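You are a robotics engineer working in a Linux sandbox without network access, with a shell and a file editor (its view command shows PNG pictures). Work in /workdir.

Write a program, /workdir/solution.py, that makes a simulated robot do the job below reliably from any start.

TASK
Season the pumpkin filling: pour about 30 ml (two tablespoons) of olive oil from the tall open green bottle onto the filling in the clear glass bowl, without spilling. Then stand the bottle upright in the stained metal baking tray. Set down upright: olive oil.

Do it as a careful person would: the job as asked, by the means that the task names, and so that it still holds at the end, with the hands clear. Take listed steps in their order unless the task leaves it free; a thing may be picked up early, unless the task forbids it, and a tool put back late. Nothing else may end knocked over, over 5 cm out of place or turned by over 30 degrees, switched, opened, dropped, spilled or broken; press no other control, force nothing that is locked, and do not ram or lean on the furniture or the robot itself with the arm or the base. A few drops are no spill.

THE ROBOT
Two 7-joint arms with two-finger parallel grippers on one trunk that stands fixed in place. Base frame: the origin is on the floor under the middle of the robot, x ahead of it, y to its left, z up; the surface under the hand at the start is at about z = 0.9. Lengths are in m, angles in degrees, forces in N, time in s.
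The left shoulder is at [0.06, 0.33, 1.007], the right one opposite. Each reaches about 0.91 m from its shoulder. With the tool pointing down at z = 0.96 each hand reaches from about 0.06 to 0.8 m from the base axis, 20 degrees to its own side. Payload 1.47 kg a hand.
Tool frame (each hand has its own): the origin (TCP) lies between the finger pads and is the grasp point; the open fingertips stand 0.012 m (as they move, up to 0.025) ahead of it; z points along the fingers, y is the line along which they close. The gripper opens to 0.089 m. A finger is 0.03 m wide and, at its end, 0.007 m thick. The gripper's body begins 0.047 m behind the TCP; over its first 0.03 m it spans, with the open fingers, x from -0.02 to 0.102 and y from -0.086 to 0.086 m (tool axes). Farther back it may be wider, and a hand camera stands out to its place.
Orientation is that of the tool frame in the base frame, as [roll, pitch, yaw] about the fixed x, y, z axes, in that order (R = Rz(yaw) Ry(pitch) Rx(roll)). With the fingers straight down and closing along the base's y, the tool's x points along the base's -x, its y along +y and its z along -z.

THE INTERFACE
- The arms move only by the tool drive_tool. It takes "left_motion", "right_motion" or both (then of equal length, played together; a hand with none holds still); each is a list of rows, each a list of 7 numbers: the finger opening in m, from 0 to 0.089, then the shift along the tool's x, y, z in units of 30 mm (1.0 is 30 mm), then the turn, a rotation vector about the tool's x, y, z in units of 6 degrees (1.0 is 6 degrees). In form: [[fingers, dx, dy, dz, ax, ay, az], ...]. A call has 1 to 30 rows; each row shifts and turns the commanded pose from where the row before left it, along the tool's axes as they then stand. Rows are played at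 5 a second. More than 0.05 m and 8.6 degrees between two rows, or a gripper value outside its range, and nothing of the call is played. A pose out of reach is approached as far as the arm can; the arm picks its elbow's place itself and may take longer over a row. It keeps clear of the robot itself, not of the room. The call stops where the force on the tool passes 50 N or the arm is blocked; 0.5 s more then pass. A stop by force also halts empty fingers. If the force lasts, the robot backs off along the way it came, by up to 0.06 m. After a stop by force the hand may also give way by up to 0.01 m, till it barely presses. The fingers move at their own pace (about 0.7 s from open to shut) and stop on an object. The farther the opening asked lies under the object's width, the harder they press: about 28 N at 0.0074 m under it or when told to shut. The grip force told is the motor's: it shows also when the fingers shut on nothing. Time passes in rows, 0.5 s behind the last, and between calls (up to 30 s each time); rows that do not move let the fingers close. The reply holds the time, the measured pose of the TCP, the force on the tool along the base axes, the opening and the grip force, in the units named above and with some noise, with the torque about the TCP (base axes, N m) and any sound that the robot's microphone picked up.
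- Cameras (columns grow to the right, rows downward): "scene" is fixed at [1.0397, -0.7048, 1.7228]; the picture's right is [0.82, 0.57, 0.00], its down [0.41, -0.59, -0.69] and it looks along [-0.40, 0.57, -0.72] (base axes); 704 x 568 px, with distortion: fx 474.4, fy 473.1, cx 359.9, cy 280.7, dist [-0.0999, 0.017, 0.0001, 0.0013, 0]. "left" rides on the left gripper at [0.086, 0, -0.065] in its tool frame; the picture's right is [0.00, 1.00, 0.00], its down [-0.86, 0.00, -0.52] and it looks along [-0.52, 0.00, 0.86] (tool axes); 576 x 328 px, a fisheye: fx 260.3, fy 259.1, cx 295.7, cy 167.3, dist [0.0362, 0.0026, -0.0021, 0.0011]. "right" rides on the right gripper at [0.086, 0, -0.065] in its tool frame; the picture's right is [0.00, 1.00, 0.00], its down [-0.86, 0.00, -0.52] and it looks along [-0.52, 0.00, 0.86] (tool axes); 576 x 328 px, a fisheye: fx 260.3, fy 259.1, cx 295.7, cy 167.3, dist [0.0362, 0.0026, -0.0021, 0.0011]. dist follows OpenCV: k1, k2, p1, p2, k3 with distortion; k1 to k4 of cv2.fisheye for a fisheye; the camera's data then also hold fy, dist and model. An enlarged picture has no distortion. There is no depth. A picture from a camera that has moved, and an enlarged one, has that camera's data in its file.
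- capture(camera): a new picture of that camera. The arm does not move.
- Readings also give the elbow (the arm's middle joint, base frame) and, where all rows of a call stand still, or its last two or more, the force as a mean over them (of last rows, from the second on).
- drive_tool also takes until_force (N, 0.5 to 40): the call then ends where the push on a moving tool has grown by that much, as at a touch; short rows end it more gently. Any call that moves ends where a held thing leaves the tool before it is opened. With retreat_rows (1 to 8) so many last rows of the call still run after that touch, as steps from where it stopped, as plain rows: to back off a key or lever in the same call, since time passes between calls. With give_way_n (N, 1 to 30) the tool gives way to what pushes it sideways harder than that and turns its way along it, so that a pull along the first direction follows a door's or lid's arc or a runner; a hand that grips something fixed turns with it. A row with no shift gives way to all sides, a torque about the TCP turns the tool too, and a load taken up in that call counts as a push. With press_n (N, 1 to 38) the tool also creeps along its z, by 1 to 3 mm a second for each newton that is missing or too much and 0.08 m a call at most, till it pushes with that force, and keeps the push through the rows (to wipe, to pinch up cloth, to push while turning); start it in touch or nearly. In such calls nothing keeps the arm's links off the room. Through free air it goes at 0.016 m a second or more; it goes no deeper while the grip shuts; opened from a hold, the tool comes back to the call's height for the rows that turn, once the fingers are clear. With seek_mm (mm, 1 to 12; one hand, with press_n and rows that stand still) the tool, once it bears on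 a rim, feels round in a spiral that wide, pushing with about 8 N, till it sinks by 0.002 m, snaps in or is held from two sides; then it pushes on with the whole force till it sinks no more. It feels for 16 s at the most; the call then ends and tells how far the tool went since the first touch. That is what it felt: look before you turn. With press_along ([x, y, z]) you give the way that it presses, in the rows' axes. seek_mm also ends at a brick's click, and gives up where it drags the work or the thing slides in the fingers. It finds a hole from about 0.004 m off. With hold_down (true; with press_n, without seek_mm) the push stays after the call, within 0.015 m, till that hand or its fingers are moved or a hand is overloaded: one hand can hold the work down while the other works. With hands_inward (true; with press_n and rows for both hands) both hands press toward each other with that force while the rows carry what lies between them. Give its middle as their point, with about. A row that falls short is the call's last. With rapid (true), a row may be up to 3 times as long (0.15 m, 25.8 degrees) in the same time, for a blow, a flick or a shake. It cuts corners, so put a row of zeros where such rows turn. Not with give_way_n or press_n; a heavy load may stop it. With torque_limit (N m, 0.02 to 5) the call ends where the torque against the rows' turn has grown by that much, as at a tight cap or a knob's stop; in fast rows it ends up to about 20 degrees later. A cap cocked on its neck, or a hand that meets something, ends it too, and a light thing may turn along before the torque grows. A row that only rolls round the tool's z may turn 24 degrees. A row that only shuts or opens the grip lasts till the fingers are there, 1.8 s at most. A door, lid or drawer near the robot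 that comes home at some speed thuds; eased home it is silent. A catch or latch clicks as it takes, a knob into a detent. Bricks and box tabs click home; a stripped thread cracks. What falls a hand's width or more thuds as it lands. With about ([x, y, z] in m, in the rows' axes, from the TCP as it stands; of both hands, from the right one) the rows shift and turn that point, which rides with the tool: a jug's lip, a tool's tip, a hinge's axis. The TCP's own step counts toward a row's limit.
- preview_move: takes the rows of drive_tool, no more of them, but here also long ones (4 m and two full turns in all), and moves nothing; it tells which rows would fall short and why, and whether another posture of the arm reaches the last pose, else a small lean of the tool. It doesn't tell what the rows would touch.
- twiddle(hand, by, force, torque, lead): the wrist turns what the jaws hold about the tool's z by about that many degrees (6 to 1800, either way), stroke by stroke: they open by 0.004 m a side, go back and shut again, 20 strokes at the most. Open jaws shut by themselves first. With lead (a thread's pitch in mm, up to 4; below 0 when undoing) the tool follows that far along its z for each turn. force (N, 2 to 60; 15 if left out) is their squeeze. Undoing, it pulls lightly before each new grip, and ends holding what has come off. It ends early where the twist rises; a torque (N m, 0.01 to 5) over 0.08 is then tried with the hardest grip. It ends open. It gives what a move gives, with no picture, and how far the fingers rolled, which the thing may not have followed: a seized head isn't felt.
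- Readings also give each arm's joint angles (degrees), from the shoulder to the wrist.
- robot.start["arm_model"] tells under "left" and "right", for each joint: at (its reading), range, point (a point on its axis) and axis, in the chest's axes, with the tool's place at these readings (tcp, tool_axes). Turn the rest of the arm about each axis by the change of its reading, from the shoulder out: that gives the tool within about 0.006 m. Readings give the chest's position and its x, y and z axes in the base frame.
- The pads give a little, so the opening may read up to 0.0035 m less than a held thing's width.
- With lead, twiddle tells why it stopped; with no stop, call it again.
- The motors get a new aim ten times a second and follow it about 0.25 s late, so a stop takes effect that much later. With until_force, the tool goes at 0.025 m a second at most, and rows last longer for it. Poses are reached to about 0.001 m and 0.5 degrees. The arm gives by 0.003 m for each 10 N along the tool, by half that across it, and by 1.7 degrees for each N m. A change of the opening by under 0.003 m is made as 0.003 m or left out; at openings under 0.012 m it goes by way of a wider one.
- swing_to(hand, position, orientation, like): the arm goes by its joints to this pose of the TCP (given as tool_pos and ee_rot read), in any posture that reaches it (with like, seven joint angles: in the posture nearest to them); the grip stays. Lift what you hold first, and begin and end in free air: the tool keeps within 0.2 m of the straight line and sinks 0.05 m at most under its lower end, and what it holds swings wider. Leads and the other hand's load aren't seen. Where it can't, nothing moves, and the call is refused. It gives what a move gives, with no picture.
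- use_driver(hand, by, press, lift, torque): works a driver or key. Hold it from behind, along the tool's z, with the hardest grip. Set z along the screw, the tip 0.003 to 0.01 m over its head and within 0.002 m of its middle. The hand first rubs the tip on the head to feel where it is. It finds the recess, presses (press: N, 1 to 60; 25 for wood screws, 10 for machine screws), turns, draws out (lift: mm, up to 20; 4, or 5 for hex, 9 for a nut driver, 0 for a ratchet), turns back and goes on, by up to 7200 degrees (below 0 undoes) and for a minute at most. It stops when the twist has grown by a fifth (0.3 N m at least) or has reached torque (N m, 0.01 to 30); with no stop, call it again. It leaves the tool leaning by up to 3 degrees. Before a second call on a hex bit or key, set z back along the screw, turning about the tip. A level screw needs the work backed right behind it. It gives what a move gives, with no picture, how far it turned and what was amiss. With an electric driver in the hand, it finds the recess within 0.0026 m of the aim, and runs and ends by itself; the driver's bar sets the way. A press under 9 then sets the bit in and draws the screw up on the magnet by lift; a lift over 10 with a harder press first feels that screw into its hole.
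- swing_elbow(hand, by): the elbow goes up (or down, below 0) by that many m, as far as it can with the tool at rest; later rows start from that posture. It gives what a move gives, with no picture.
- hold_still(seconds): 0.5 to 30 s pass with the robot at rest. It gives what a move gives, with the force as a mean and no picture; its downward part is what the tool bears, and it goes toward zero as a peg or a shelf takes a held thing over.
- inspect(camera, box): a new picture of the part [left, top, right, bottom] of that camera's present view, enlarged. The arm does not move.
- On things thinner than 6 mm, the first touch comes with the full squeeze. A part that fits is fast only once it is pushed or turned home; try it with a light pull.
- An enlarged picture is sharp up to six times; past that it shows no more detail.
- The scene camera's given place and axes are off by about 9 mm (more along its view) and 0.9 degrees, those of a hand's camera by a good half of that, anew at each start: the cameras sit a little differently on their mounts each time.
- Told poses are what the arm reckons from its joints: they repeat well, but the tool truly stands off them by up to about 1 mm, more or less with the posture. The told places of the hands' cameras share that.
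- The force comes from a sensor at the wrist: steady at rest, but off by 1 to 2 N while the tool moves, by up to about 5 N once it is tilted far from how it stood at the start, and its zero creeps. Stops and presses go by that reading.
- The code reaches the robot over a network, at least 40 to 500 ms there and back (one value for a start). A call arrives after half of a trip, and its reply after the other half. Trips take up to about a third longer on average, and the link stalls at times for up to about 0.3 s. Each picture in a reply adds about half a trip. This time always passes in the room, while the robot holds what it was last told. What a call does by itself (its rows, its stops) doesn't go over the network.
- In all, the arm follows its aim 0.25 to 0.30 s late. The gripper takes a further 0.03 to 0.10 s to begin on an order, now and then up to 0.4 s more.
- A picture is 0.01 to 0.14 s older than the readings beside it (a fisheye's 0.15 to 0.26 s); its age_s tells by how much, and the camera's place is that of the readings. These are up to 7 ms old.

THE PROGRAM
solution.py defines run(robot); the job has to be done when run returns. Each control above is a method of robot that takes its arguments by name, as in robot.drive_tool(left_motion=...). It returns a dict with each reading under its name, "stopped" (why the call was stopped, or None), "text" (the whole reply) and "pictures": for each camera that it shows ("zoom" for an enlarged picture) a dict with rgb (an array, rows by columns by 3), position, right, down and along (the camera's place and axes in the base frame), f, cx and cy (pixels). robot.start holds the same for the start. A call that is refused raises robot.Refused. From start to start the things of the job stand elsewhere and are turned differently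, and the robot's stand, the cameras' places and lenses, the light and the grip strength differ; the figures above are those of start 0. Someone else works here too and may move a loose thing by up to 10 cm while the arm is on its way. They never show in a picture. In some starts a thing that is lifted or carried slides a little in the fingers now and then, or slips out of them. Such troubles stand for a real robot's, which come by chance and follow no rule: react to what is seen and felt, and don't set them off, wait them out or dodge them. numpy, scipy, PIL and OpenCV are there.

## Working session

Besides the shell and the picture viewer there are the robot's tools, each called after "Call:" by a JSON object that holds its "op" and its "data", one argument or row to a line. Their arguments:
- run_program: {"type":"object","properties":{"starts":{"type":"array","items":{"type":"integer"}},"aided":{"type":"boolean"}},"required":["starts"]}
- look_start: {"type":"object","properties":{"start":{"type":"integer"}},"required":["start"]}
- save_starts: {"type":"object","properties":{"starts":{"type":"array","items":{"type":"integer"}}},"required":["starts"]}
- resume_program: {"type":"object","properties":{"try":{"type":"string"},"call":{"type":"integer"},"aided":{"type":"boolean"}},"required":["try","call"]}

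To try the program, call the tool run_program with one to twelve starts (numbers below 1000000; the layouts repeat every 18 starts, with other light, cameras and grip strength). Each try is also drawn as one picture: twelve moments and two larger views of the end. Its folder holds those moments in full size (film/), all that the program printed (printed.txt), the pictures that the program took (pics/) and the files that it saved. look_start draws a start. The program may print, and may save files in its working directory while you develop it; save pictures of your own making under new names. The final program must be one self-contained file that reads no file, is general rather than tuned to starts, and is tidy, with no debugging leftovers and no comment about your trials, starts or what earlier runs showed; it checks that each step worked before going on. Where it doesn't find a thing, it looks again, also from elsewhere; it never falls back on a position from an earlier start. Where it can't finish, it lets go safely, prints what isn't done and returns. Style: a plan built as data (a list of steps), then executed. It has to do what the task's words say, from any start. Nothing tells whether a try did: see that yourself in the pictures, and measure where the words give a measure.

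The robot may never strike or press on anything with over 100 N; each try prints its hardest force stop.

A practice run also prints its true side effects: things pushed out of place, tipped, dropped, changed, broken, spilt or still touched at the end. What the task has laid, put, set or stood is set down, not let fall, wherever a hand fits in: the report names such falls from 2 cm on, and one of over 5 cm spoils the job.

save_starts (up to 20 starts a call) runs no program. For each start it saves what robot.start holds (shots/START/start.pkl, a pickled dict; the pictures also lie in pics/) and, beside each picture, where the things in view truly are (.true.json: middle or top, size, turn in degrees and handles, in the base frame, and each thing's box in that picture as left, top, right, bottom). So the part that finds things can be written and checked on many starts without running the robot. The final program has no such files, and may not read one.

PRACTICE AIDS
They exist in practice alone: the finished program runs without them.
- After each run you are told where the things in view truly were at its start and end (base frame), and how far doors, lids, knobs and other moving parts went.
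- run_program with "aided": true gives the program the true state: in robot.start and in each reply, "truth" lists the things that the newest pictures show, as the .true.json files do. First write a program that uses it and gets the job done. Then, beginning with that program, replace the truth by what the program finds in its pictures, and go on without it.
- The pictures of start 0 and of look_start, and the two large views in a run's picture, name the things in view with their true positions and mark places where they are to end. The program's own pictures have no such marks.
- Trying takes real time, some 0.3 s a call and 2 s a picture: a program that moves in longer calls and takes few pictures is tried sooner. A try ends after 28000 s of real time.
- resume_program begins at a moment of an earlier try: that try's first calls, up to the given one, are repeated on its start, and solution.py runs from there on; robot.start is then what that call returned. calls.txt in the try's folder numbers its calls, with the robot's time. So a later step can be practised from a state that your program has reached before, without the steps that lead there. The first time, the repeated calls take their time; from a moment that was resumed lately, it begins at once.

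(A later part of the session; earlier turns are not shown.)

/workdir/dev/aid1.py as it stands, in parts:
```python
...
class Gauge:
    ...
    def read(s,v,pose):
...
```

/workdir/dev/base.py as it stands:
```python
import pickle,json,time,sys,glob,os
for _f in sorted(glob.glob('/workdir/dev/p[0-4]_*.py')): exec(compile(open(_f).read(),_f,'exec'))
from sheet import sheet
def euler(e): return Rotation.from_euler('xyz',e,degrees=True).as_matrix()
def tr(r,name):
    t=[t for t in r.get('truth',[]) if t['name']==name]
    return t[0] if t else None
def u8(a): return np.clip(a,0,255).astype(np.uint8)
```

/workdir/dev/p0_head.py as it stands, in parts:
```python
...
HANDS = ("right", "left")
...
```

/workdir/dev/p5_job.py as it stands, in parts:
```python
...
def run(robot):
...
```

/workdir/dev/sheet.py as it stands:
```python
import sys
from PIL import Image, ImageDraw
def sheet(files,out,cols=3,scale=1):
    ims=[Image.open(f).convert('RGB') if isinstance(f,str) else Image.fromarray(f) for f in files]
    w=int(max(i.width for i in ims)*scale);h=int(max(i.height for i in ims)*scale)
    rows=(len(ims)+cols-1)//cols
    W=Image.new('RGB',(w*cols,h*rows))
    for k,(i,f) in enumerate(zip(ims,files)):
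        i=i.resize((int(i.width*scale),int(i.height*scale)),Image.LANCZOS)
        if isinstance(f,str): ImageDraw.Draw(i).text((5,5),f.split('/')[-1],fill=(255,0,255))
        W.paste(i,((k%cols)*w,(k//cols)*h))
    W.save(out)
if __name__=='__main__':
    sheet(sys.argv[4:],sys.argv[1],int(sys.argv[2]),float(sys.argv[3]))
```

Call:
{"op": "run_program", "data": {
  "starts": [18,19,20,21,23,24,25,26,27,28,29,30],
  "aided": true
}}

```text
start 18: the program crashed; ended at 75 s after 51 calls; force stops 0; side effects: oil bottle is still touched; picture: runs/006_start18/film.png
truly, at the start (base frame, m): olive oil bottle middle [0.439, 0.095, 1.044], turned 38.0 degrees; glass mixing bowl middle [0.753, 0.102, 0.951], turned -90.0 degrees; baking tray top [0.739, -0.26, 0.902], turned -89.0 degrees; lid middle [0.45, -0.3, 0.91], turned -90.0 degrees
truly, at the end (base frame, m): olive oil bottle middle [0.74, -0.26, 1.088], turned -21.0 degrees; glass mixing bowl middle [0.753, 0.102, 0.951], turned -90.0 degrees; baking tray top [0.739, -0.26, 0.902], turned -89.0 degrees; stained baking tray middle [0.739, -0.26, 0.912], turned -89.0 degrees; burnt pumpkin scrap middle [0.832, -0.126, 0.904], turned -90.0 degrees; tablespoon middle [0.975, -0.26, 0.909], turned -86.0 degrees; lid middle [0.45, -0.3, 0.91], turned -90.0 degrees; fork middle [1.035, -0.27, 0.911], turned -93.0 degrees; piece of pasta dough middle [0.738, -0.595, 0.917]; piece of pasta dough middle [0.619, -0.58, 0.916]; pumpkin filling middle [0.748, 0.101, 0.932]; egg middle [0.866, -0.618, 0.928], turned 107.0 degrees; ramekin middle [0.99, -0.56, 0.923], turned -90.0 degrees; china egg rest middle [0.865, -0.65, 0.907], turned -90.0 degrees
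{'label': False, 'hand': 'left'}
level 0.1595 held 0.1246 right rel az 0 (np.float64(-2.1530547786767897), -1)
tilt 85.9 level 0.158 held 0.1246
tilt 87.1 level 0.1525 held 0.125
tilt 88.4 level 0.1395 held 0.125
Traceback (most recent call last):
  File "solution.py", line 901, in run
    try: _run(robot)
         ~~~~^^^^^^^
  File "solution.py", line 813, in run
    step.action(job)
    ~~~~~~~~~~~^^^^^
  File "solution.py", line 726, in carry_to_tray
    carry(job, plan[1])
    ~~~~~^^^^^^^^^^^^^^
  File "solution.py", line 647, in carry
    job.arms.move(job.hand, [(at(place, height), turned) for place, turned in [(tcp, axes)] + route], step=0.02, angle=5)
    ~~~~~~~~~~~~~^^^^^^^^^^^^^^^^^^^^^^^^^^^^^^^^^^^^^^^^^^^^^^^^^^^^^^^^^^^^^^^^^^^^^^^^^^^^^^^^^^^^^^^^^^^^^^^^^^^^^^^^
  File "solution.py", line 486, in move
    self.follow(hand, through(self.pose(hand), goals, step=step, angle=angle))
    ~~~~~~~~~~~^^^^^^^^^^^^^^^^^^^^^^^^^^^^^^^^^^^^^^^^^^^^^^^^^^^^^^^^^^^^^^^
  File "solution.py", line 481, in follow
    stopped = self.drive(hand, poses)
  File "solution.py", line 474, in drive
    reply = self.call("drive_tool", **{f"{hand}_motion": rows[first:first + ROWS_A_CALL]}, **options)
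  File "solution.py", line 844, in _logged
    print('MOVED',t['name'],old[k],t[k],old['yaw'],t['yaw'],tag,self.now['time'])
                                        ~~~^^^^^^^
KeyError: 'yaw'

start 19: the program crashed; ended at 89 s after 51 calls; force stops 0; side effects: oil bottle is still touched; picture: runs/006_start19/film.png
truly, at the start (base frame, m): olive oil bottle middle [0.492, 0.035, 1.044], turned -174.0 degrees; glass mixing bowl middle [0.717, 0.091, 0.951], turned 10.0 degrees; baking tray top [0.716, -0.306, 0.902], turned 91.0 degrees; lid middle [0.4, -0.3, 0.91], turned -90.0 degrees
truly, at the end (base frame, m): olive oil bottle middle [0.715, -0.307, 1.088], turned 165.0 degrees; glass mixing bowl middle [0.717, 0.091, 0.951], turned 10.0 degrees; stained baking tray middle [0.716, -0.306, 0.912], turned 91.0 degrees; burnt pumpkin scrap middle [0.621, -0.44, 0.904], turned 90.0 degrees; tablespoon middle [0.925, -0.26, 0.909], turned -86.0 degrees; fork middle [0.985, -0.27, 0.911], turned -93.0 degrees; piece of pasta dough middle [0.688, -0.595, 0.917]; piece of pasta dough middle [0.569, -0.58, 0.916]; lid middle [0.4, -0.3, 0.91], turned -90.0 degrees; egg middle [0.816, -0.618, 0.928], turned 107.0 degrees; ramekin middle [0.94, -0.56, 0.923], turned -90.0 degrees; china egg rest middle [0.815, -0.65, 0.907], turned -90.0 degrees; piece of pasta dough middle [0.682, -0.689, 0.917]; egg middle [0.816, -0.69, 0.928], turned 107.0 degrees; pumpkin filling middle [0.718, 0.087, 0.932]; rolling pin middle [1.12, -0.32, 0.928], turned -88.0 degrees
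{'label': False, 'hand': 'right'}
level 0.152 held 0.1312 right rel az -180 (np.float64(-13.825597908929783), -1)
tilt 86.5 level 0.1465 held 0.1305
tilt 87.9 level 0.1455 held 0.1307
tilt 89.1 level 0.1435 held 0.1309
Traceback (most recent call last):
  File "solution.py", line 901, in run
    try: _run(robot)
         ~~~~^^^^^^^
  File "solution.py", line 813, in run
    step.action(job)
    ~~~~~~~~~~~^^^^^
  File "solution.py", line 726, in carry_to_tray
    carry(job, plan[1])
    ~~~~~^^^^^^^^^^^^^^
  File "solution.py", line 647, in carry
    job.arms.move(job.hand, [(at(place, height), turned) for place, turned in [(tcp, axes)] + route], step=0.02, angle=5)
    ~~~~~~~~~~~~~^^^^^^^^^^^^^^^^^^^^^^^^^^^^^^^^^^^^^^^^^^^^^^^^^^^^^^^^^^^^^^^^^^^^^^^^^^^^^^^^^^^^^^^^^^^^^^^^^^^^^^^^
  File "solution.py", line 486, in move
    self.follow(hand, through(self.pose(hand), goals, step=step, angle=angle))
    ~~~~~~~~~~~^^^^^^^^^^^^^^^^^^^^^^^^^^^^^^^^^^^^^^^^^^^^^^^^^^^^^^^^^^^^^^^
  File "solution.py", line 481, in follow
    stopped = self.drive(hand, poses)
  File "solution.py", line 474, in drive
    reply = self.call("drive_tool", **{f"{hand}_motion": rows[first:first + ROWS_A_CALL]}, **options)
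  File "solution.py", line 844, in _logged
    print('MOVED',t['name'],old[k],t[k],old['yaw'],t['yaw'],tag,self.now['time'])
                                        ~~~^^^^^^^
KeyError: 'yaw'

start 20: the program crashed; ended at 117 s after 77 calls; force stops 0; side effects: oil bottle is still touched; picture: runs/006_start20/film.png
truly, at the start (base frame, m): olive oil bottle middle [0.289, -0.074, 1.044], turned -75.0 degrees; glass mixing bowl middle [0.702, 0.052, 0.951], turned -90.0 degrees; baking tray top [0.689, -0.31, 0.902], turned -89.0 degrees; lid middle [0.4, -0.35, 0.91], turned -90.0 degrees
truly, at the end (base frame, m): olive oil bottle middle [0.688, -0.311, 1.079], turned -116.0 degrees; glass mixing bowl middle [0.702, 0.052, 0.951], turned -90.0 degrees; baking tray top [0.689, -0.31, 0.902], turned -89.0 degrees; stained baking tray middle [0.689, -0.31, 0.912], turned -89.0 degrees; burnt pumpkin scrap middle [0.782, -0.176, 0.904], turned -90.0 degrees; tablespoon middle [0.925, -0.31, 0.909], turned -86.0 degrees; lid middle [0.4, -0.35, 0.91], turned -90.0 degrees; fork middle [0.985, -0.32, 0.911], turned -93.0 degrees; piece of pasta dough middle [0.689, -0.644, 0.917]; piece of pasta dough middle [0.569, -0.63, 0.916]; pumpkin filling middle [0.698, 0.051, 0.932]; right table drawer middle [0.429, -0.25, 0.778], slid to 0.0 (shut 0.0, open 0.36); egg middle [0.816, -0.667, 0.928], turned 107.0 degrees; ramekin middle [0.94, -0.61, 0.923], turned -90.0 degrees
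truly, parts that move: right table drawer slides from 0 (shut) to 360 (open) mm: 0 at the start, 0 to 0 on the way, 0 at the end
{'label': False, 'hand': 'left'}
Could not lift the bottle: the bottle has slipped from the grip.
Could not lift the bottle: the bottle has slipped from the grip.
level 0.1965 held 0.1251 right rel az -180 (np.float64(105.00461364601807), 1)
tilt 82.3 level 0.197 held 0.1295
tilt 83.5 level 0.195 held 0.1326
tilt 84.1 level 0.1955 held 0.1444
Traceback (most recent call last):
  File "solution.py", line 901, in run
    try: _run(robot)
         ~~~~^^^^^^^
  File "solution.py", line 813, in run
    step.action(job)
    ~~~~~~~~~~~^^^^^
  File "solution.py", line 726, in carry_to_tray
    carry(job, plan[1])
    ~~~~~^^^^^^^^^^^^^^
  File "solution.py", line 647, in carry
    job.arms.move(job.hand, [(at(place, height), turned) for place, turned in [(tcp, axes)] + route], step=0.02, angle=5)
    ~~~~~~~~~~~~~^^^^^^^^^^^^^^^^^^^^^^^^^^^^^^^^^^^^^^^^^^^^^^^^^^^^^^^^^^^^^^^^^^^^^^^^^^^^^^^^^^^^^^^^^^^^^^^^^^^^^^^^
  File "solution.py", line 486, in move
    self.follow(hand, through(self.pose(hand), goals, step=step, angle=angle))
    ~~~~~~~~~~~^^^^^^^^^^^^^^^^^^^^^^^^^^^^^^^^^^^^^^^^^^^^^^^^^^^^^^^^^^^^^^^
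  File "solution.py", line 481, in follow
    stopped = self.drive(hand, poses)
  File "solution.py", line 474, in drive
    reply = self.call("drive_tool", **{f"{hand}_motion": rows[first:first + ROWS_A_CALL]}, **options)
  File "solution.py", line 844, in _logged
    print('MOVED',t['name'],old[k],t[k],old['yaw'],t['yaw'],tag,self.now['time'])
                                        ~~~^^^^^^^
KeyError: 'yaw'

start 21: the program crashed; ended at 88 s after 50 calls; force stops 0; side effects: oil bottle is still touched; picture: runs/006_start21/film.png
truly, at the start (base frame, m): olive oil bottle middle [0.325, -0.011, 1.044], turned -122.0 degrees; glass mixing bowl middle [0.703, 0.052, 0.951], turned -90.0 degrees; baking tray top [0.689, -0.31, 0.902], turned -89.0 degrees; pumpkin filling middle [0.698, 0.051, 0.932]; lid middle [0.4, -0.35, 0.91], turned -90.0 degrees
truly, at the end (base frame, m): olive oil bottle middle [0.688, -0.309, 1.074], turned -61.0 degrees; glass mixing bowl middle [0.703, 0.052, 0.951], turned -90.0 degrees; baking tray top [0.689, -0.31, 0.902], turned -89.0 degrees; stained baking tray middle [0.689, -0.31, 0.912], turned -89.0 degrees; burnt pumpkin scrap middle [0.782, -0.176, 0.904], turned -90.0 degrees; tablespoon middle [0.925, -0.31, 0.909], turned -86.0 degrees; lid middle [0.4, -0.35, 0.91], turned -90.0 degrees; fork middle [0.985, -0.32, 0.911], turned -93.0 degrees; piece of pasta dough middle [0.688, -0.645, 0.917]; piece of pasta dough middle [0.569, -0.63, 0.916]; pumpkin filling middle [0.698, 0.051, 0.932]; egg middle [0.816, -0.668, 0.928], turned 107.0 degrees; ramekin middle [0.94, -0.61, 0.923], turned -90.0 degrees; china egg rest middle [0.815, -0.7, 0.907], turned -90.0 degrees
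{'label': False, 'hand': 'right'}
level 0.135 held 0.1247 left rel az 0 (np.float64(-101.93660917296293), -1)
tilt 87.8 level 0.129 held 0.1308
tilt 89.2 level 0.1215 held 0.135
tilt 90.3 level 0.186 held 0.1348
Traceback (most recent call last):
  File "solution.py", line 901, in run
    try: _run(robot)
         ~~~~^^^^^^^
  File "solution.py", line 813, in run
    step.action(job)
    ~~~~~~~~~~~^^^^^
  File "solution.py", line 726, in carry_to_tray
    carry(job, plan[1])
    ~~~~~^^^^^^^^^^^^^^
  File "solution.py", line 647, in carry
    job.arms.move(job.hand, [(at(place, height), turned) for place, turned in [(tcp, axes)] + route], step=0.02, angle=5)
    ~~~~~~~~~~~~~^^^^^^^^^^^^^^^^^^^^^^^^^^^^^^^^^^^^^^^^^^^^^^^^^^^^^^^^^^^^^^^^^^^^^^^^^^^^^^^^^^^^^^^^^^^^^^^^^^^^^^^^
  File "solution.py", line 486, in move
    self.follow(hand, through(self.pose(hand), goals, step=step, angle=angle))
    ~~~~~~~~~~~^^^^^^^^^^^^^^^^^^^^^^^^^^^^^^^^^^^^^^^^^^^^^^^^^^^^^^^^^^^^^^^
  File "solution.py", line 481, in follow
    stopped = self.drive(hand, poses)
  File "solution.py", line 474, in drive
    reply = self.call("drive_tool", **{f"{hand}_motion": rows[first:first + ROWS_A_CALL]}, **options)
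  File "solution.py", line 844, in _logged
    print('MOVED',t['name'],old[k],t[k],old['yaw'],t['yaw'],tag,self.now['time'])
                                        ~~~^^^^^^^
KeyError: 'yaw'

start 23: the program crashed; ended at 81 s after 49 calls; force stops 0; side effects: oil bottle is still touched; picture: runs/006_start23/film.png
truly, at the start (base frame, m): olive oil bottle middle [0.496, 0.082, 1.044], turned -114.0 degrees; glass mixing bowl middle [0.703, 0.102, 0.951], turned -90.0 degrees; baking tray top [0.689, -0.26, 0.902], turned -89.0 degrees; lid middle [0.4, -0.3, 0.91], turned -90.0 degrees; pumpkin filling middle [0.698, 0.101, 0.932]
truly, at the end (base frame, m): olive oil bottle middle [0.69, -0.259, 1.088], turned -114.0 degrees; glass mixing bowl middle [0.703, 0.102, 0.951], turned -90.0 degrees; baking tray top [0.689, -0.26, 0.902], turned -89.0 degrees; stained baking tray middle [0.689, -0.26, 0.912], turned -89.0 degrees; burnt pumpkin scrap middle [0.782, -0.126, 0.904], turned -90.0 degrees; tablespoon middle [0.925, -0.26, 0.909], turned -86.0 degrees; lid middle [0.4, -0.3, 0.91], turned -90.0 degrees; fork middle [0.985, -0.27, 0.911], turned -93.0 degrees; piece of pasta dough middle [0.688, -0.595, 0.917]; piece of pasta dough middle [0.569, -0.58, 0.916]; pumpkin filling middle [0.698, 0.101, 0.932]; egg middle [0.816, -0.618, 0.928], turned 107.0 degrees; ramekin middle [0.94, -0.56, 0.923], turned -90.0 degrees; china egg rest middle [0.815, -0.65, 0.907], turned -90.0 degrees
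{'label': False, 'hand': 'left'}
level 0.167 held 0.1245 right rel az -180 (np.float64(66.06819034402662), 1)
tilt 85.5 level 0.163 held 0.1246
tilt 86.5 level 0.1565 held 0.1244
tilt 87.5 level 0.146 held 0.1246
Traceback (most recent call last):
  File "solution.py", line 901, in run
    try: _run(robot)
         ~~~~^^^^^^^
  File "solution.py", line 813, in run
    step.action(job)
    ~~~~~~~~~~~^^^^^
  File "solution.py", line 726, in carry_to_tray
    carry(job, plan[1])
    ~~~~~^^^^^^^^^^^^^^
  File "solution.py", line 647, in carry
    job.arms.move(job.hand, [(at(place, height), turned) for place, turned in [(tcp, axes)] + route], step=0.02, angle=5)
    ~~~~~~~~~~~~~^^^^^^^^^^^^^^^^^^^^^^^^^^^^^^^^^^^^^^^^^^^^^^^^^^^^^^^^^^^^^^^^^^^^^^^^^^^^^^^^^^^^^^^^^^^^^^^^^^^^^^^^
  File "solution.py", line 486, in move
    self.follow(hand, through(self.pose(hand), goals, step=step, angle=angle))
    ~~~~~~~~~~~^^^^^^^^^^^^^^^^^^^^^^^^^^^^^^^^^^^^^^^^^^^^^^^^^^^^^^^^^^^^^^^
  File "solution.py", line 481, in follow
    stopped = self.drive(hand, poses)
  File "solution.py", line 474, in drive
    reply = self.call("drive_tool", **{f"{hand}_motion": rows[first:first + ROWS_A_CALL]}, **options)
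  File "solution.py", line 844, in _logged
    print('MOVED',t['name'],old[k],t[k],old['yaw'],t['yaw'],tag,self.now['time'])
                                        ~~~^^^^^^^
KeyError: 'yaw'

start 24: the program crashed; ended at 78 s after 49 calls; force stops 0; side effects: oil bottle is still touched; picture: runs/006_start24/film.png
truly, at the start (base frame, m): olive oil bottle middle [0.261, -0.146, 1.044], turned 72.0 degrees; glass mixing bowl middle [0.703, 0.152, 0.951], turned -90.0 degrees; baking tray top [0.689, -0.21, 0.902], turned -89.0 degrees; lid middle [0.4, -0.25, 0.91], turned -90.0 degrees; pumpkin filling middle [0.698, 0.151, 0.932]
truly, at the end (base frame, m): olive oil bottle middle [0.688, -0.211, 1.091], turned 132.0 degrees; glass mixing bowl middle [0.703, 0.152, 0.951], turned -90.0 degrees; baking tray top [0.689, -0.21, 0.902], turned -89.0 degrees; stained baking tray middle [0.689, -0.21, 0.912], turned -89.0 degrees; burnt pumpkin scrap middle [0.782, -0.076, 0.904], turned -90.0 degrees; tablespoon middle [0.925, -0.21, 0.909], turned -86.0 degrees; lid middle [0.4, -0.25, 0.91], turned -90.0 degrees; fork middle [0.985, -0.22, 0.911], turned -93.0 degrees; piece of pasta dough middle [0.688, -0.545, 0.917]; piece of pasta dough middle [0.569, -0.53, 0.916]; pumpkin filling middle [0.698, 0.151, 0.932]; egg middle [0.816, -0.568, 0.928], turned 107.0 degrees; ramekin middle [0.94, -0.51, 0.923], turned -90.0 degrees; pasta machine crank middle [0.238, -0.702, 0.978], turned to 0.0 degrees (shut 0.0, open 360.0); china egg rest middle [0.815, -0.6, 0.907], turned -90.0 degrees; pasta machine geared roller middle [0.275, -0.729, 0.998], turned to 0.0 degrees (shut 0.0, open 360.0)
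truly, parts that move: pasta machine crank turns from 0 (shut) to 360 (open) degrees: 0 at the start, 0 to 0 on the way, 0 at the end; pasta machine geared roller turns from 0 (shut) to 360 (open) degrees: 0 at the start, 0 to 0 on the way, 0 at the end
{'label': False, 'hand': 'right'}
level 0.1825 held 0.1249 left rel az -180 (np.float64(-107.85267406913779), -1)
tilt 83.8 level 0.1825 held 0.1251
tilt 84.9 level 0.1785 held 0.1246
tilt 86.4 level 0.152 held 0.1244
Traceback (most recent call last):
  File "solution.py", line 901, in run
    try: _run(robot)
         ~~~~^^^^^^^
  File "solution.py", line 813, in run
    step.action(job)
    ~~~~~~~~~~~^^^^^
  File "solution.py", line 726, in carry_to_tray
    carry(job, plan[1])
    ~~~~~^^^^^^^^^^^^^^
  File "solution.py", line 647, in carry
    job.arms.move(job.hand, [(at(place, height), turned) for place, turned in [(tcp, axes)] + route], step=0.02, angle=5)
    ~~~~~~~~~~~~~^^^^^^^^^^^^^^^^^^^^^^^^^^^^^^^^^^^^^^^^^^^^^^^^^^^^^^^^^^^^^^^^^^^^^^^^^^^^^^^^^^^^^^^^^^^^^^^^^^^^^^^^
  File "solution.py", line 486, in move
    self.follow(hand, through(self.pose(hand), goals, step=step, angle=angle))
    ~~~~~~~~~~~^^^^^^^^^^^^^^^^^^^^^^^^^^^^^^^^^^^^^^^^^^^^^^^^^^^^^^^^^^^^^^^
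  File "solution.py", line 481, in follow
    stopped = self.drive(hand, poses)
  File "solution.py", line 474, in drive
    reply = self.call("drive_tool", **{f"{hand}_motion": rows[first:first + ROWS_A_CALL]}, **options)
  File "solution.py", line 844, in _logged
    print('MOVED',t['name'],old[k],t[k],old['yaw'],t['yaw'],tag,self.now['time'])
                                        ~~~^^^^^^^
KeyError: 'yaw'

start 25: the program crashed; ended at 73 s after 50 calls; force stops 0; side effects: oil bottle is still touched; picture: runs/006_start25/film.png
truly, at the start (base frame, m): olive oil bottle middle [0.242, 0.03, 1.044], turned -43.0 degrees; glass mixing bowl middle [0.655, 0.158, 0.951], turned 90.0 degrees; baking tray top [0.689, -0.21, 0.902], turned -89.0 degrees; lid middle [0.4, -0.25, 0.91], turned -90.0 degrees
truly, at the end (base frame, m): olive oil bottle middle [0.689, -0.21, 1.09], turned -103.0 degrees; glass mixing bowl middle [0.655, 0.158, 0.951], turned 90.0 degrees; baking tray top [0.689, -0.21, 0.902], turned -89.0 degrees; stained baking tray middle [0.689, -0.21, 0.912], turned -89.0 degrees; tablespoon middle [0.925, -0.21, 0.909], turned -86.0 degrees; lid middle [0.4, -0.25, 0.91], turned -90.0 degrees; fork middle [0.985, -0.22, 0.911], turned -93.0 degrees; piece of pasta dough middle [0.689, -0.544, 0.917]; piece of pasta dough middle [0.569, -0.53, 0.916]; pumpkin filling middle [0.659, 0.158, 0.932]; china egg rest middle [0.815, -0.6, 0.907], turned -90.0 degrees
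truly, parts that move: pasta machine crank turns from 0 (shut) to 360 (open) degrees: 0 at the start, 0 to 0 on the way, 0 at the end; pasta machine geared roller turns from 0 (shut) to 360 (open) degrees: 0 at the start, 0 to 0 on the way, 0 at the end
{'label': False, 'hand': 'left'}
level 0.187 held 0.125 right rel az -180 (np.float64(136.98156888813668), 1)
tilt 83.1 level 0.188 held 0.1256
tilt 84.8 level 0.1825 held 0.125
tilt 86.0 level 0.1735 held 0.1249
Traceback (most recent call last):
  File "solution.py", line 901, in run
    try: _run(robot)
         ~~~~^^^^^^^
  File "solution.py", line 813, in run
    step.action(job)
    ~~~~~~~~~~~^^^^^
  File "solution.py", line 726, in carry_to_tray
    carry(job, plan[1])
    ~~~~~^^^^^^^^^^^^^^
  File "solution.py", line 647, in carry
    job.arms.move(job.hand, [(at(place, height), turned) for place, turned in [(tcp, axes)] + route], step=0.02, angle=5)
    ~~~~~~~~~~~~~^^^^^^^^^^^^^^^^^^^^^^^^^^^^^^^^^^^^^^^^^^^^^^^^^^^^^^^^^^^^^^^^^^^^^^^^^^^^^^^^^^^^^^^^^^^^^^^^^^^^^^^^
  File "solution.py", line 486, in move
    self.follow(hand, through(self.pose(hand), goals, step=step, angle=angle))
    ~~~~~~~~~~~^^^^^^^^^^^^^^^^^^^^^^^^^^^^^^^^^^^^^^^^^^^^^^^^^^^^^^^^^^^^^^^
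  File "solution.py", line 481, in follow
    stopped = self.drive(hand, poses)
  File "solution.py", line 474, in drive
    reply = self.call("drive_tool", **{f"{hand}_motion": rows[first:first + ROWS_A_CALL]}, **options)
  File "solution.py", line 844, in _logged
    print('MOVED',t['name'],old[k],t[k],old['yaw'],t['yaw'],tag,self.now['time'])
                                        ~~~^^^^^^^
KeyError: 'yaw'

start 26: the program crashed; ended at 87 s after 51 calls; force stops 0; side effects: oil bottle is still touched; picture: runs/006_start26/film.png
truly, at the start (base frame, m): olive oil bottle middle [0.495, 0.026, 1.044], turned 66.0 degrees; glass mixing bowl middle [0.683, 0.105, 0.951], turned -3.0 degrees; baking tray top [0.739, -0.26, 0.902], turned -89.0 degrees
truly, at the end (base frame, m): olive oil bottle middle [0.739, -0.21, 1.083], turned 67.0 degrees; glass mixing bowl middle [0.683, 0.105, 0.951], turned -3.0 degrees; baking tray top [0.739, -0.26, 0.902], turned -89.0 degrees; stained baking tray middle [0.739, -0.26, 0.912], turned -89.0 degrees; burnt pumpkin scrap middle [0.832, -0.126, 0.904], turned -90.0 degrees; tablespoon middle [0.975, -0.26, 0.909], turned -86.0 degrees; lid middle [0.45, -0.3, 0.91], turned -90.0 degrees; pumpkin filling middle [0.683, 0.101, 0.932]; fork middle [1.035, -0.27, 0.911], turned -93.0 degrees; piece of pasta dough middle [0.738, -0.595, 0.917]; piece of pasta dough middle [0.619, -0.58, 0.916]; terracotta bowl middle [1.048, 0.05, 0.932], turned -90.0 degrees
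{'label': True, 'hand': 'right'}
level 0.1855 held 0.1362 left rel az -90 (np.float64(76.26678586054625), 1)
tilt 83.5 level 0.185 held 0.1364
tilt 84.8 level 0.1845 held 0.1393
tilt 85.9 level 0.187 held 0.1437
Traceback (most recent call last):
  File "solution.py", line 901, in run
    try: _run(robot)
         ~~~~^^^^^^^
  File "solution.py", line 813, in run
    step.action(job)
    ~~~~~~~~~~~^^^^^
  File "solution.py", line 726, in carry_to_tray
    carry(job, plan[1])
    ~~~~~^^^^^^^^^^^^^^
  File "solution.py", line 647, in carry
    job.arms.move(job.hand, [(at(place, height), turned) for place, turned in [(tcp, axes)] + route], step=0.02, angle=5)
    ~~~~~~~~~~~~~^^^^^^^^^^^^^^^^^^^^^^^^^^^^^^^^^^^^^^^^^^^^^^^^^^^^^^^^^^^^^^^^^^^^^^^^^^^^^^^^^^^^^^^^^^^^^^^^^^^^^^^^
  File "solution.py", line 486, in move
    self.follow(hand, through(self.pose(hand), goals, step=step, angle=angle))
    ~~~~~~~~~~~^^^^^^^^^^^^^^^^^^^^^^^^^^^^^^^^^^^^^^^^^^^^^^^^^^^^^^^^^^^^^^^
  File "solution.py", line 481, in follow
    stopped = self.drive(hand, poses)
  File "solution.py", line 474, in drive
    reply = self.call("drive_tool", **{f"{hand}_motion": rows[first:first + ROWS_A_CALL]}, **options)
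  File "solution.py", line 844, in _logged
    print('MOVED',t['name'],old[k],t[k],old['yaw'],t['yaw'],tag,self.now['time'])
                                        ~~~^^^^^^^
KeyError: 'yaw'

start 27: the program ran to its end; ended at 38 s after 22 calls; force stops 0; side effects: none; picture: runs/006_start27/film.png
truly, at the start (base frame, m): olive oil bottle middle [0.472, -0.309, 1.044], turned -104.0 degrees; glass mixing bowl middle [0.703, 0.052, 0.951], turned -90.0 degrees; baking tray top [0.689, -0.31, 0.902], turned -89.0 degrees
truly, at the end (base frame, m): olive oil bottle middle [0.472, -0.309, 1.044], turned -104.0 degrees; glass mixing bowl middle [0.703, 0.052, 0.951], turned -90.0 degrees; baking tray top [0.689, -0.31, 0.902], turned -89.0 degrees; lid middle [0.4, -0.35, 0.91], turned -90.0 degrees
{'label': False, 'hand': 'left'}
Could not find the bottle, the bowl and the tray: the left hand did not arrive (out of reach).
Could not find the bottle, the bowl and the tray: the left hand did not arrive (out of reach).
Could not find the bottle, the bowl and the tray: the left hand did not arrive (out of reach).
Could not find the bottle, the bowl and the tray: the left hand did not arrive (out of reach).
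Could not find the bottle, the bowl and the tray: the left hand did not arrive (out of reach).
Could not find the bottle, the bowl and the tray: the left hand did not arrive (out of reach).
Could not find the bottle, the bowl and the tray: the left hand did not arrive (out of reach).
Could not find the bottle, the bowl and the tray: the left hand did not arrive (out of reach).
Could not find the bottle, the bowl and the tray: the left hand did not arrive (out of reach).
Could not find the bottle, the bowl and the tray: the left hand did not arrive (out of reach).
Could not find the bottle, the bowl and the tray: the left hand did not arrive (out of reach).
Not done: find the bottle, the bowl and the tray; reach over the bottle; line up with the bottle; grip the bottle; lift the bottle; carry the bottle to the bowl; pour the oil onto the filling; carry the bottle to the tray; set the bottle down in the tray; let go of the bottle; see that the bottle stands in the tray.

start 28: the program crashed; ended at 80 s after 50 calls; force stops 0; side effects: oil bottle is still touched; picture: runs/006_start28/film.png
truly, at the start (base frame, m): olive oil bottle middle [0.471, -0.116, 1.044], turned -106.0 degrees; glass mixing bowl middle [0.753, 0.102, 0.951], turned -90.0 degrees; baking tray top [0.739, -0.26, 0.902], turned -89.0 degrees
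truly, at the end (base frame, m): olive oil bottle middle [0.738, -0.21, 1.092], turned -46.0 degrees; glass mixing bowl middle [0.753, 0.102, 0.951], turned -90.0 degrees; baking tray top [0.739, -0.26, 0.902], turned -89.0 degrees; stained baking tray middle [0.739, -0.26, 0.912], turned -89.0 degrees; burnt pumpkin scrap middle [0.832, -0.126, 0.904], turned -90.0 degrees; tablespoon middle [0.975, -0.26, 0.909], turned -86.0 degrees; pumpkin filling middle [0.748, 0.101, 0.932]; lid middle [0.45, -0.3, 0.91], turned -90.0 degrees; fork middle [1.035, -0.27, 0.911], turned -93.0 degrees; piece of pasta dough middle [0.738, -0.595, 0.917]; piece of pasta dough middle [0.619, -0.58, 0.916]; terracotta bowl middle [1.048, 0.05, 0.932], turned -90.0 degrees; egg middle [0.866, -0.618, 0.928], turned 107.0 degrees
{'label': False, 'hand': 'left'}
level 0.1905 held 0.1248 left rel az 0 (np.float64(-85.71748530177136), -1)
tilt 82.9 level 0.19 held 0.1245
tilt 83.6 level 0.1895 held 0.1241
tilt 85.4 level 0.1855 held 0.1252
Traceback (most recent call last):
  File "solution.py", line 901, in run
    try: _run(robot)
         ~~~~^^^^^^^
  File "solution.py", line 813, in run
    step.action(job)
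    ~~~~~~~~~~~^^^^^
  File "solution.py", line 726, in carry_to_tray
    carry(job, plan[1])
    ~~~~~^^^^^^^^^^^^^^
  File "solution.py", line 647, in carry
    job.arms.move(job.hand, [(at(place, height), turned) for place, turned in [(tcp, axes)] + route], step=0.02, angle=5)
    ~~~~~~~~~~~~~^^^^^^^^^^^^^^^^^^^^^^^^^^^^^^^^^^^^^^^^^^^^^^^^^^^^^^^^^^^^^^^^^^^^^^^^^^^^^^^^^^^^^^^^^^^^^^^^^^^^^^^^
  File "solution.py", line 486, in move
    self.follow(hand, through(self.pose(hand), goals, step=step, angle=angle))
    ~~~~~~~~~~~^^^^^^^^^^^^^^^^^^^^^^^^^^^^^^^^^^^^^^^^^^^^^^^^^^^^^^^^^^^^^^^
  File "solution.py", line 481, in follow
    stopped = self.drive(hand, poses)
  File "solution.py", line 474, in drive
    reply = self.call("drive_tool", **{f"{hand}_motion": rows[first:first + ROWS_A_CALL]}, **options)
  File "solution.py", line 844, in _logged
    print('MOVED',t['name'],old[k],t[k],old['yaw'],t['yaw'],tag,self.now['time'])
                                        ~~~^^^^^^^
KeyError: 'yaw'

start 29: the program crashed; ended at 80 s after 50 calls; force stops 0; side effects: oil bottle is still touched; picture: runs/006_start29/film.png
truly, at the start (base frame, m): olive oil bottle middle [0.215, -0.009, 1.044], turned 108.0 degrees; glass mixing bowl middle [0.703, 0.102, 0.951], turned -90.0 degrees; baking tray top [0.685, -0.289, 0.902], turned -97.0 degrees; lid middle [0.4, -0.3, 0.91], turned -90.0 degrees
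truly, at the end (base frame, m): olive oil bottle middle [0.685, -0.289, 1.087], turned -152.0 degrees; glass mixing bowl middle [0.703, 0.102, 0.951], turned -90.0 degrees; baking tray top [0.685, -0.289, 0.902], turned -97.0 degrees; stained baking tray middle [0.685, -0.289, 0.912], turned -97.0 degrees; burnt pumpkin scrap middle [0.796, -0.168, 0.904], turned -98.0 degrees; tablespoon middle [0.925, -0.26, 0.909], turned -86.0 degrees; lid middle [0.4, -0.3, 0.91], turned -90.0 degrees; fork middle [0.985, -0.27, 0.911], turned -93.0 degrees; piece of pasta dough middle [0.688, -0.595, 0.917]; piece of pasta dough middle [0.569, -0.58, 0.916]; egg middle [0.816, -0.618, 0.928], turned 107.0 degrees; ramekin middle [0.94, -0.56, 0.923], turned -90.0 degrees; pumpkin filling middle [0.698, 0.101, 0.932]; china egg rest middle [0.815, -0.65, 0.907], turned -90.0 degrees; piece of pasta dough middle [0.682, -0.689, 0.917]; piece of pasta dough middle [0.573, -0.683, 0.916]
{'label': True, 'hand': 'left'}
level 0.1775 held 0.125 left rel az 90 (np.float64(-101.95229221179764), -1)
tilt 84.1 level 0.176 held 0.1252
tilt 85.7 level 0.168 held 0.125
tilt 86.5 level 0.16 held 0.1247
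Traceback (most recent call last):
  File "solution.py", line 901, in run
    try: _run(robot)
         ~~~~^^^^^^^
  File "solution.py", line 813, in run
    step.action(job)
    ~~~~~~~~~~~^^^^^
  File "solution.py", line 726, in carry_to_tray
    carry(job, plan[1])
    ~~~~~^^^^^^^^^^^^^^
  File "solution.py", line 647, in carry
    job.arms.move(job.hand, [(at(place, height), turned) for place, turned in [(tcp, axes)] + route], step=0.02, angle=5)
    ~~~~~~~~~~~~~^^^^^^^^^^^^^^^^^^^^^^^^^^^^^^^^^^^^^^^^^^^^^^^^^^^^^^^^^^^^^^^^^^^^^^^^^^^^^^^^^^^^^^^^^^^^^^^^^^^^^^^^
  File "solution.py", line 486, in move
    self.follow(hand, through(self.pose(hand), goals, step=step, angle=angle))
    ~~~~~~~~~~~^^^^^^^^^^^^^^^^^^^^^^^^^^^^^^^^^^^^^^^^^^^^^^^^^^^^^^^^^^^^^^^
  File "solution.py", line 481, in follow
    stopped = self.drive(hand, poses)
  File "solution.py", line 474, in drive
    reply = self.call("drive_tool", **{f"{hand}_motion": rows[first:first + ROWS_A_CALL]}, **options)
  File "solution.py", line 844, in _logged
    print('MOVED',t['name'],old[k],t[k],old['yaw'],t['yaw'],tag,self.now['time'])
                                        ~~~^^^^^^^
KeyError: 'yaw'

start 30: the program crashed; ended at 78 s after 49 calls; force stops 0; side effects: oil bottle is still touched; picture: runs/006_start30/film.png
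truly, at the start (base frame, m): olive oil bottle middle [0.403, 0.104, 1.044], turned 76.0 degrees; glass mixing bowl middle [0.702, 0.102, 0.951], turned -90.0 degrees; baking tray top [0.684, -0.295, 0.902], turned 97.0 degrees; lid middle [0.4, -0.3, 0.91], turned -90.0 degrees
truly, at the end (base frame, m): olive oil bottle middle [0.683, -0.293, 1.089], turned 57.0 degrees; glass mixing bowl middle [0.702, 0.102, 0.951], turned -90.0 degrees; stained baking tray middle [0.684, -0.295, 0.912], turned 97.0 degrees; burnt pumpkin scrap middle [0.604, -0.438, 0.904], turned 96.0 degrees; tablespoon middle [0.925, -0.26, 0.909], turned -86.0 degrees; lid middle [0.4, -0.3, 0.91], turned -90.0 degrees; piece of pasta dough middle [0.689, -0.594, 0.917]; fork middle [0.985, -0.27, 0.911], turned -93.0 degrees; piece of pasta dough middle [0.569, -0.58, 0.916]; egg middle [0.816, -0.617, 0.928], turned 107.0 degrees; ramekin middle [0.94, -0.56, 0.923], turned -90.0 degrees; china egg rest middle [0.815, -0.65, 0.907], turned -90.0 degrees; pumpkin filling middle [0.698, 0.101, 0.932]; piece of pasta dough middle [0.682, -0.689, 0.917]; piece of pasta dough middle [0.573, -0.683, 0.916]; egg middle [0.816, -0.689, 0.928], turned 107.0 degrees
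{'label': False, 'hand': 'right'}
level 0.146 held 0.1253 right rel az 0 (np.float64(75.98411054229506), 1)
tilt 87.3 level 0.138 held 0.1253
solution.py:683: RuntimeWarning: invalid value encountered in arccos
  return np.degrees(np.arccos(arms.pose(job.hand)[1][2, 0]))
tilt 88.2 level 0.136 held 0.1251
tilt 89.5 level 0.127 held 0.1253
Traceback (most recent call last):
  File "solution.py", line 901, in run
    try: _run(robot)
         ~~~~^^^^^^^
  File "solution.py", line 813, in run
    step.action(job)
    ~~~~~~~~~~~^^^^^
  File "solution.py", line 726, in carry_to_tray
    carry(job, plan[1])
    ~~~~~^^^^^^^^^^^^^^
  File "solution.py", line 647, in carry
    job.arms.move(job.hand, [(at(place, height), turned) for place, turned in [(tcp, axes)] + route], step=0.02, angle=5)
    ~~~~~~~~~~~~~^^^^^^^^^^^^^^^^^^^^^^^^^^^^^^^^^^^^^^^^^^^^^^^^^^^^^^^^^^^^^^^^^^^^^^^^^^^^^^^^^^^^^^^^^^^^^^^^^^^^^^^^
  File "solution.py", line 486, in move
    self.follow(hand, through(self.pose(hand), goals, step=step, angle=angle))
    ~~~~~~~~~~~^^^^^^^^^^^^^^^^^^^^^^^^^^^^^^^^^^^^^^^^^^^^^^^^^^^^^^^^^^^^^^^
  File "solution.py", line 481, in follow
    stopped = self.drive(hand, poses)
  File "solution.py", line 474, in drive
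    reply = self.call("drive_tool", **{f"{hand}_motion": rows[first:first + ROWS_A_CALL]}, **options)
  File "solution.py", line 844, in _logged
    print('MOVED',t['name'],old[k],t[k],old['yaw'],t['yaw'],tag,self.now['time'])
                                        ~~~^^^^^^^
KeyError: 'yaw'
```

```bash
cd /workdir/dev && cat >> base.py <<'E'
def load(run): return pickle.load(open(run+'/log.pkl','rb'))
def pose_of(now,h): return np.array(now[h+'_tool_pos']),euler(now[h+'_ee_rot'])
def runs(pat='006'): return sorted(glob.glob(f'/workdir/runs/{pat}_start*'),key=lambda r:(r.split('/')[-1][:3],int(r.split('start')[-1])))
def short(run): return run.split('/')[-1].replace('_start','/')
def pic(l): return list(l[3]['pictures'].values())[0]
def label(im,t):
    im=np.ascontiguousarray(u8(im)); cv2.putText(im,t,(3,14),cv2.FONT_HERSHEY_SIMPLEX,0.5,(255,0,255),1,cv2.LINE_AA); return im
E
cat > t2.py <<'E'
exec(open('base.py').read())
L=load('../runs/006_start27')
for l in L[:3]: print(l[0],l[1],[ (k,v) for k,v in l[3].items() if k not in('text','truth','pictures') and ('left' in k or k=='stopped')])
d=pickle.load(open('../shots/9/start.pkl','rb')); print(d['left_joint angles'],d['arm_model']['left']['range'])
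for r in runs():
    L=load(r); print(short(r),[np.round(L[1][4][h+'_joint angles']).tolist() for h in HANDS])
out=[]
for r in runs()[:4]:
    for l in load(r)[:8]:
        if l[0] in('capture','inspect'): out.append(pic(l)['rgb'])
sheet(out,'../pics/t1.png',5,0.55)
E
python t2.py
```

```text
drive_tool ['look_over_table'] [('stopped', None), ('left_tool_pos', [0.3898, 0.0358, 1.2962]), ('left_ee_rot', [-180.0, 0.0, -180.0]), ('left_wrist_force', [0.1, 0.2, 0.0]), ('left_moment', [-0.03, 0.01, 0.01]), ('left_finger_gap', 0.0889), ('left_grip_force', 0.0), ('left_joint angles', [38.6, 22.9, 7.9, 25.3, -4.1, 131.8, -136.8]), ('left_elbow', [0.182, 0.2228, 1.2569])]
drive_tool ['look_over_table'] [('stopped', None), ('left_tool_pos', [0.3897, 0.0358, 1.2962]), ('left_ee_rot', [-180.0, 0.0, -180.0]), ('left_wrist_force', [0.0, 0.1, 0.0]), ('left_moment', [-0.01, 0.0, 0.0]), ('left_finger_gap', 0.0889), ('left_grip_force', 0.1), ('left_joint angles', [38.6, 22.9, 7.9, 25.3, -4.1, 131.8, -136.8]), ('left_elbow', [0.182, 0.2228, 1.2569]), ('left hand out of reach, approached as far as the arm can', 'row 1 (row 1: the arm is stretched; short by 0.013 m and 0.0 degrees)'), ("left joints allow a turn about the tool's z of", [40.0, -320.0])]
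drive_tool ['look_over_table'] [('stopped', None), ('left_tool_pos', [0.3897, 0.0358, 1.2962]), ('left_ee_rot', [-180.0, 0.0, -180.0]), ('left_wrist_force', [-0.2, 0.0, 0.2]), ('left_moment', [0.01, -0.03, 0.0]), ('left_finger_gap', 0.0889), ('left_grip_force', 0.0), ('left_joint angles', [38.6, 22.9, 7.9, 25.3, -4.1, 131.8, -136.8]), ('left_elbow', [0.182, 0.2228, 1.2569])]
[38.9, -9.8, 4.7, 73.6, 0.9, 116.2, -136.1] [[-175.0, 175.0], [-116.0, 118.0], [-175.0, 175.0], [-3.0, 181.0], [-175.0, 175.0], [-95.0, 178.0], [-175.0, 175.0]]
006/18 [[-3.0, -60.0, -37.0, 130.0, 44.0, 92.0, -78.0], [1.0, -59.0, -40.0, 131.0, 48.0, 94.0, -82.0]]
006/19 [[4.0, -65.0, -38.0, 131.0, 39.0, 87.0, -74.0], [-1.0, -58.0, -40.0, 131.0, 49.0, 95.0, -82.0]]
006/20 [[1.0, -62.0, -38.0, 131.0, 42.0, 90.0, -76.0], [-6.0, -54.0, -38.0, 130.0, 52.0, 99.0, -86.0]]
006/21 [[1.0, -62.0, -38.0, 131.0, 42.0, 89.0, -76.0], [12.0, -68.0, -42.0, 132.0, 41.0, 85.0, -74.0]]
006/23 [[-10.0, -56.0, -36.0, 130.0, 48.0, 97.0, -83.0], [14.0, -70.0, -41.0, 133.0, 38.0, 83.0, -72.0]]
006/24 [[7.0, -67.0, -39.0, 131.0, 37.0, 85.0, -72.0], [-1.0, -58.0, -40.0, 131.0, 49.0, 95.0, -82.0]]
006/25 [[-9.0, -56.0, -36.0, 130.0, 48.0, 96.0, -82.0], [-4.0, -56.0, -39.0, 131.0, 51.0, 98.0, -84.0]]
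006/26 [[-13.0, -53.0, -35.0, 129.0, 50.0, 100.0, -84.0], [-3.0, -57.0, -39.0, 131.0, 50.0, 96.0, -83.0]]
006/27 [[-0.0, -62.0, -38.0, 130.0, 43.0, 90.0, -76.0], [39.0, 23.0, 8.0, 25.0, -4.0, 132.0, -137.0]]
006/28 [[-5.0, -58.0, -37.0, 130.0, 46.0, 93.0, -80.0], [-1.0, -58.0, -40.0, 131.0, 49.0, 95.0, -82.0]]
006/29 [[8.0, -68.0, -39.0, 131.0, 37.0, 84.0, -71.0], [-0.0, -58.0, -40.0, 131.0, 49.0, 94.0, -82.0]]
006/30 [[4.0, -64.0, -38.0, 131.0, 40.0, 87.0, -74.0], [6.0, -63.0, -41.0, 132.0, 45.0, 90.0, -78.0]]
```

View /workdir/pics/t1.png

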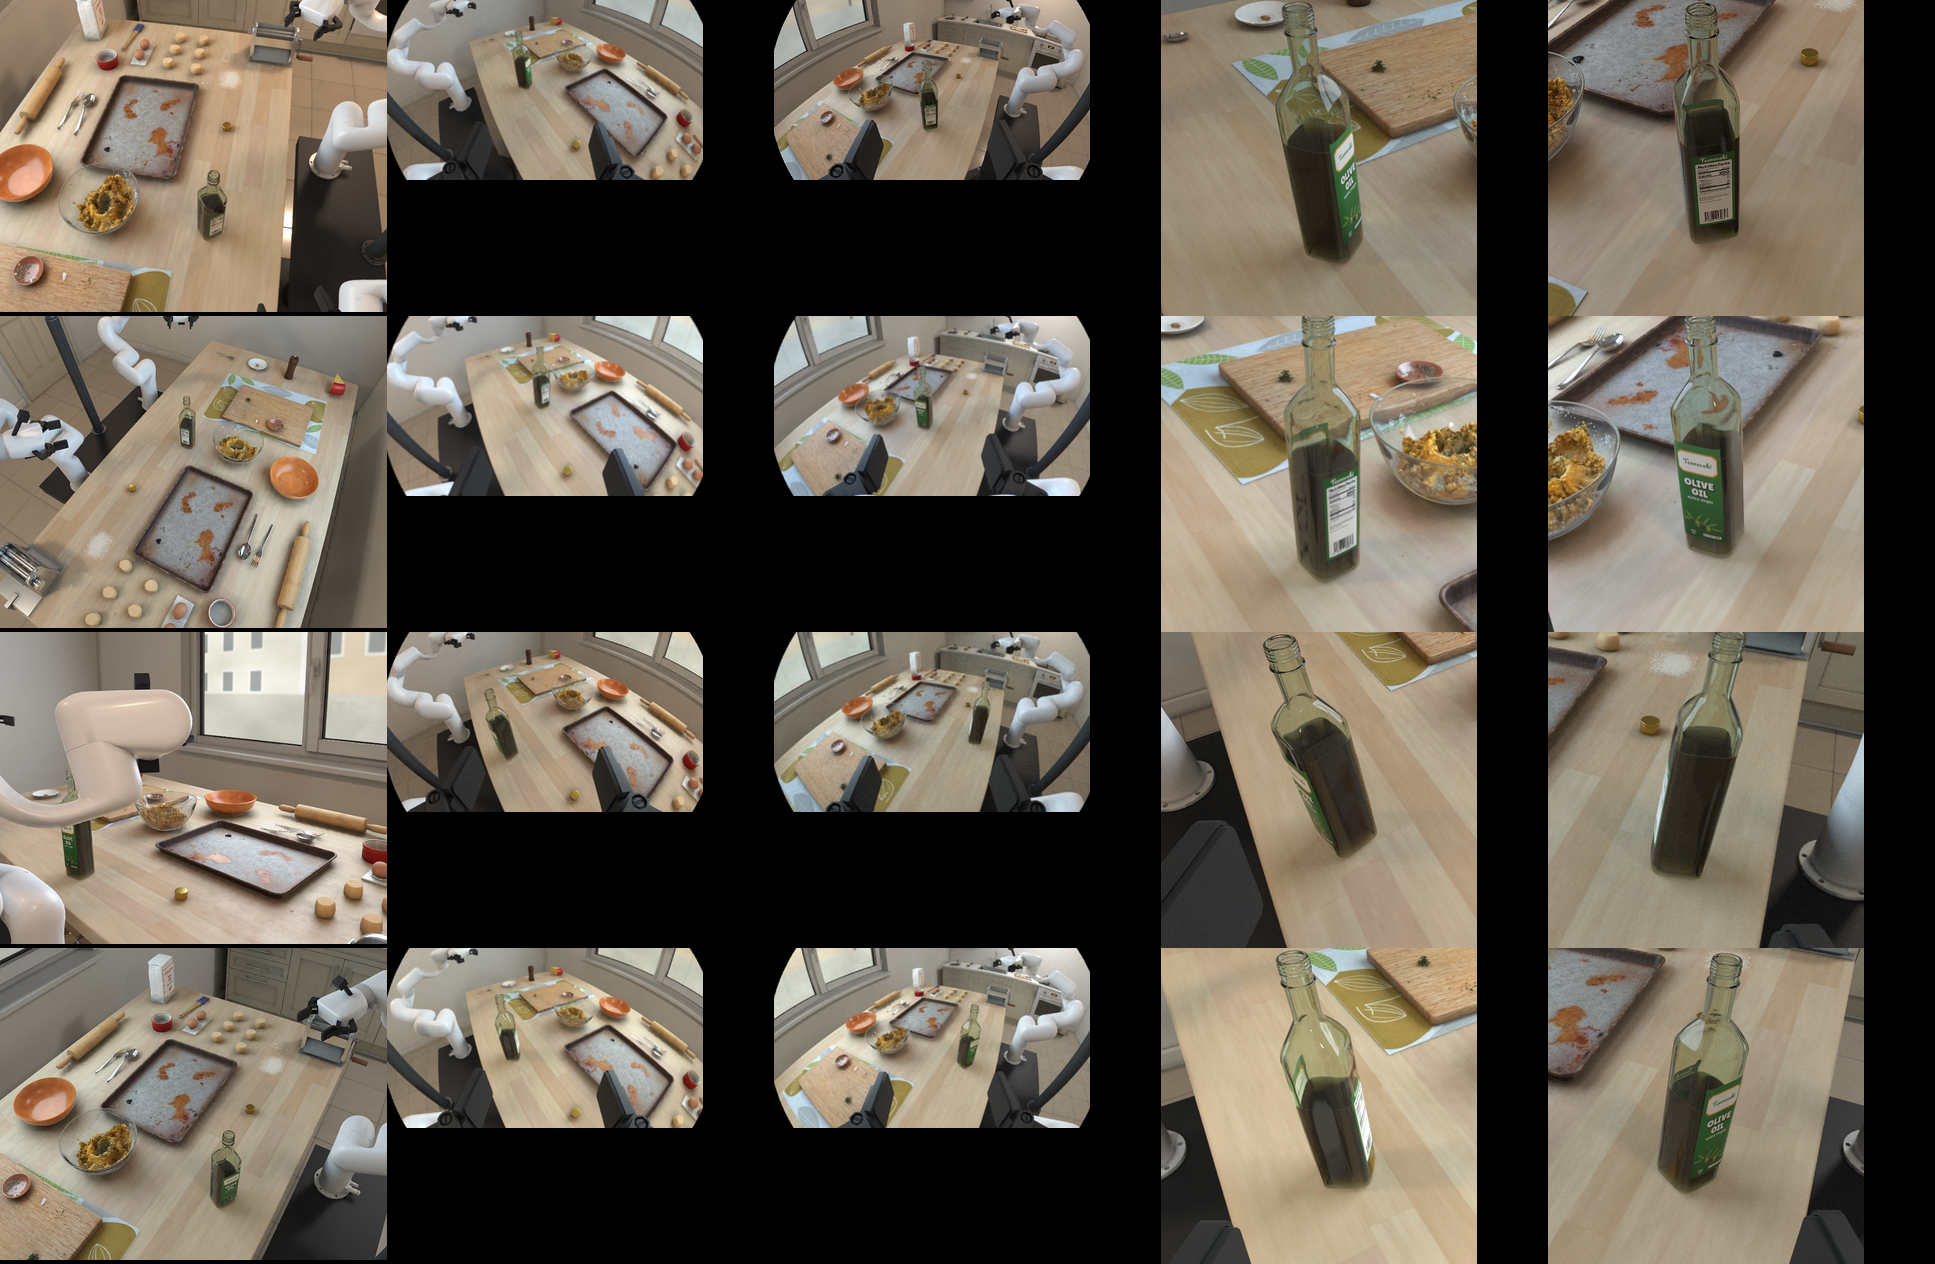

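```bash
cd /workdir/dev && cat > t2.py <<'E'
exec(open('base.py').read())
out=[]
for r in runs():
    L=load(r); ims=[]
    for l in L:
        if l[0]=='capture' and l[2]['camera']==l[6] and (l[1]==[] or l[1][-1]=='grip_bottle'): ims.append(label(pic(l)['rgb'][:,120:470],short(r)+' '+str(l[1])))
    if ims: out+=[ims[-5],ims[-4],ims[-1]]
sheet(out[:18],'../pics/t1.png',6,0.9)
sheet(out[18:],'../pics/t2.png',6,0.9)
E
python t2.py
```

```text
Traceback (most recent call last):
  File "/workdir/dev/t2.py", line 7, in <module>
    if ims: out+=[ims[-5],ims[-4],ims[-1]]
                  ~~~^^^^
IndexError: list index out of range
```

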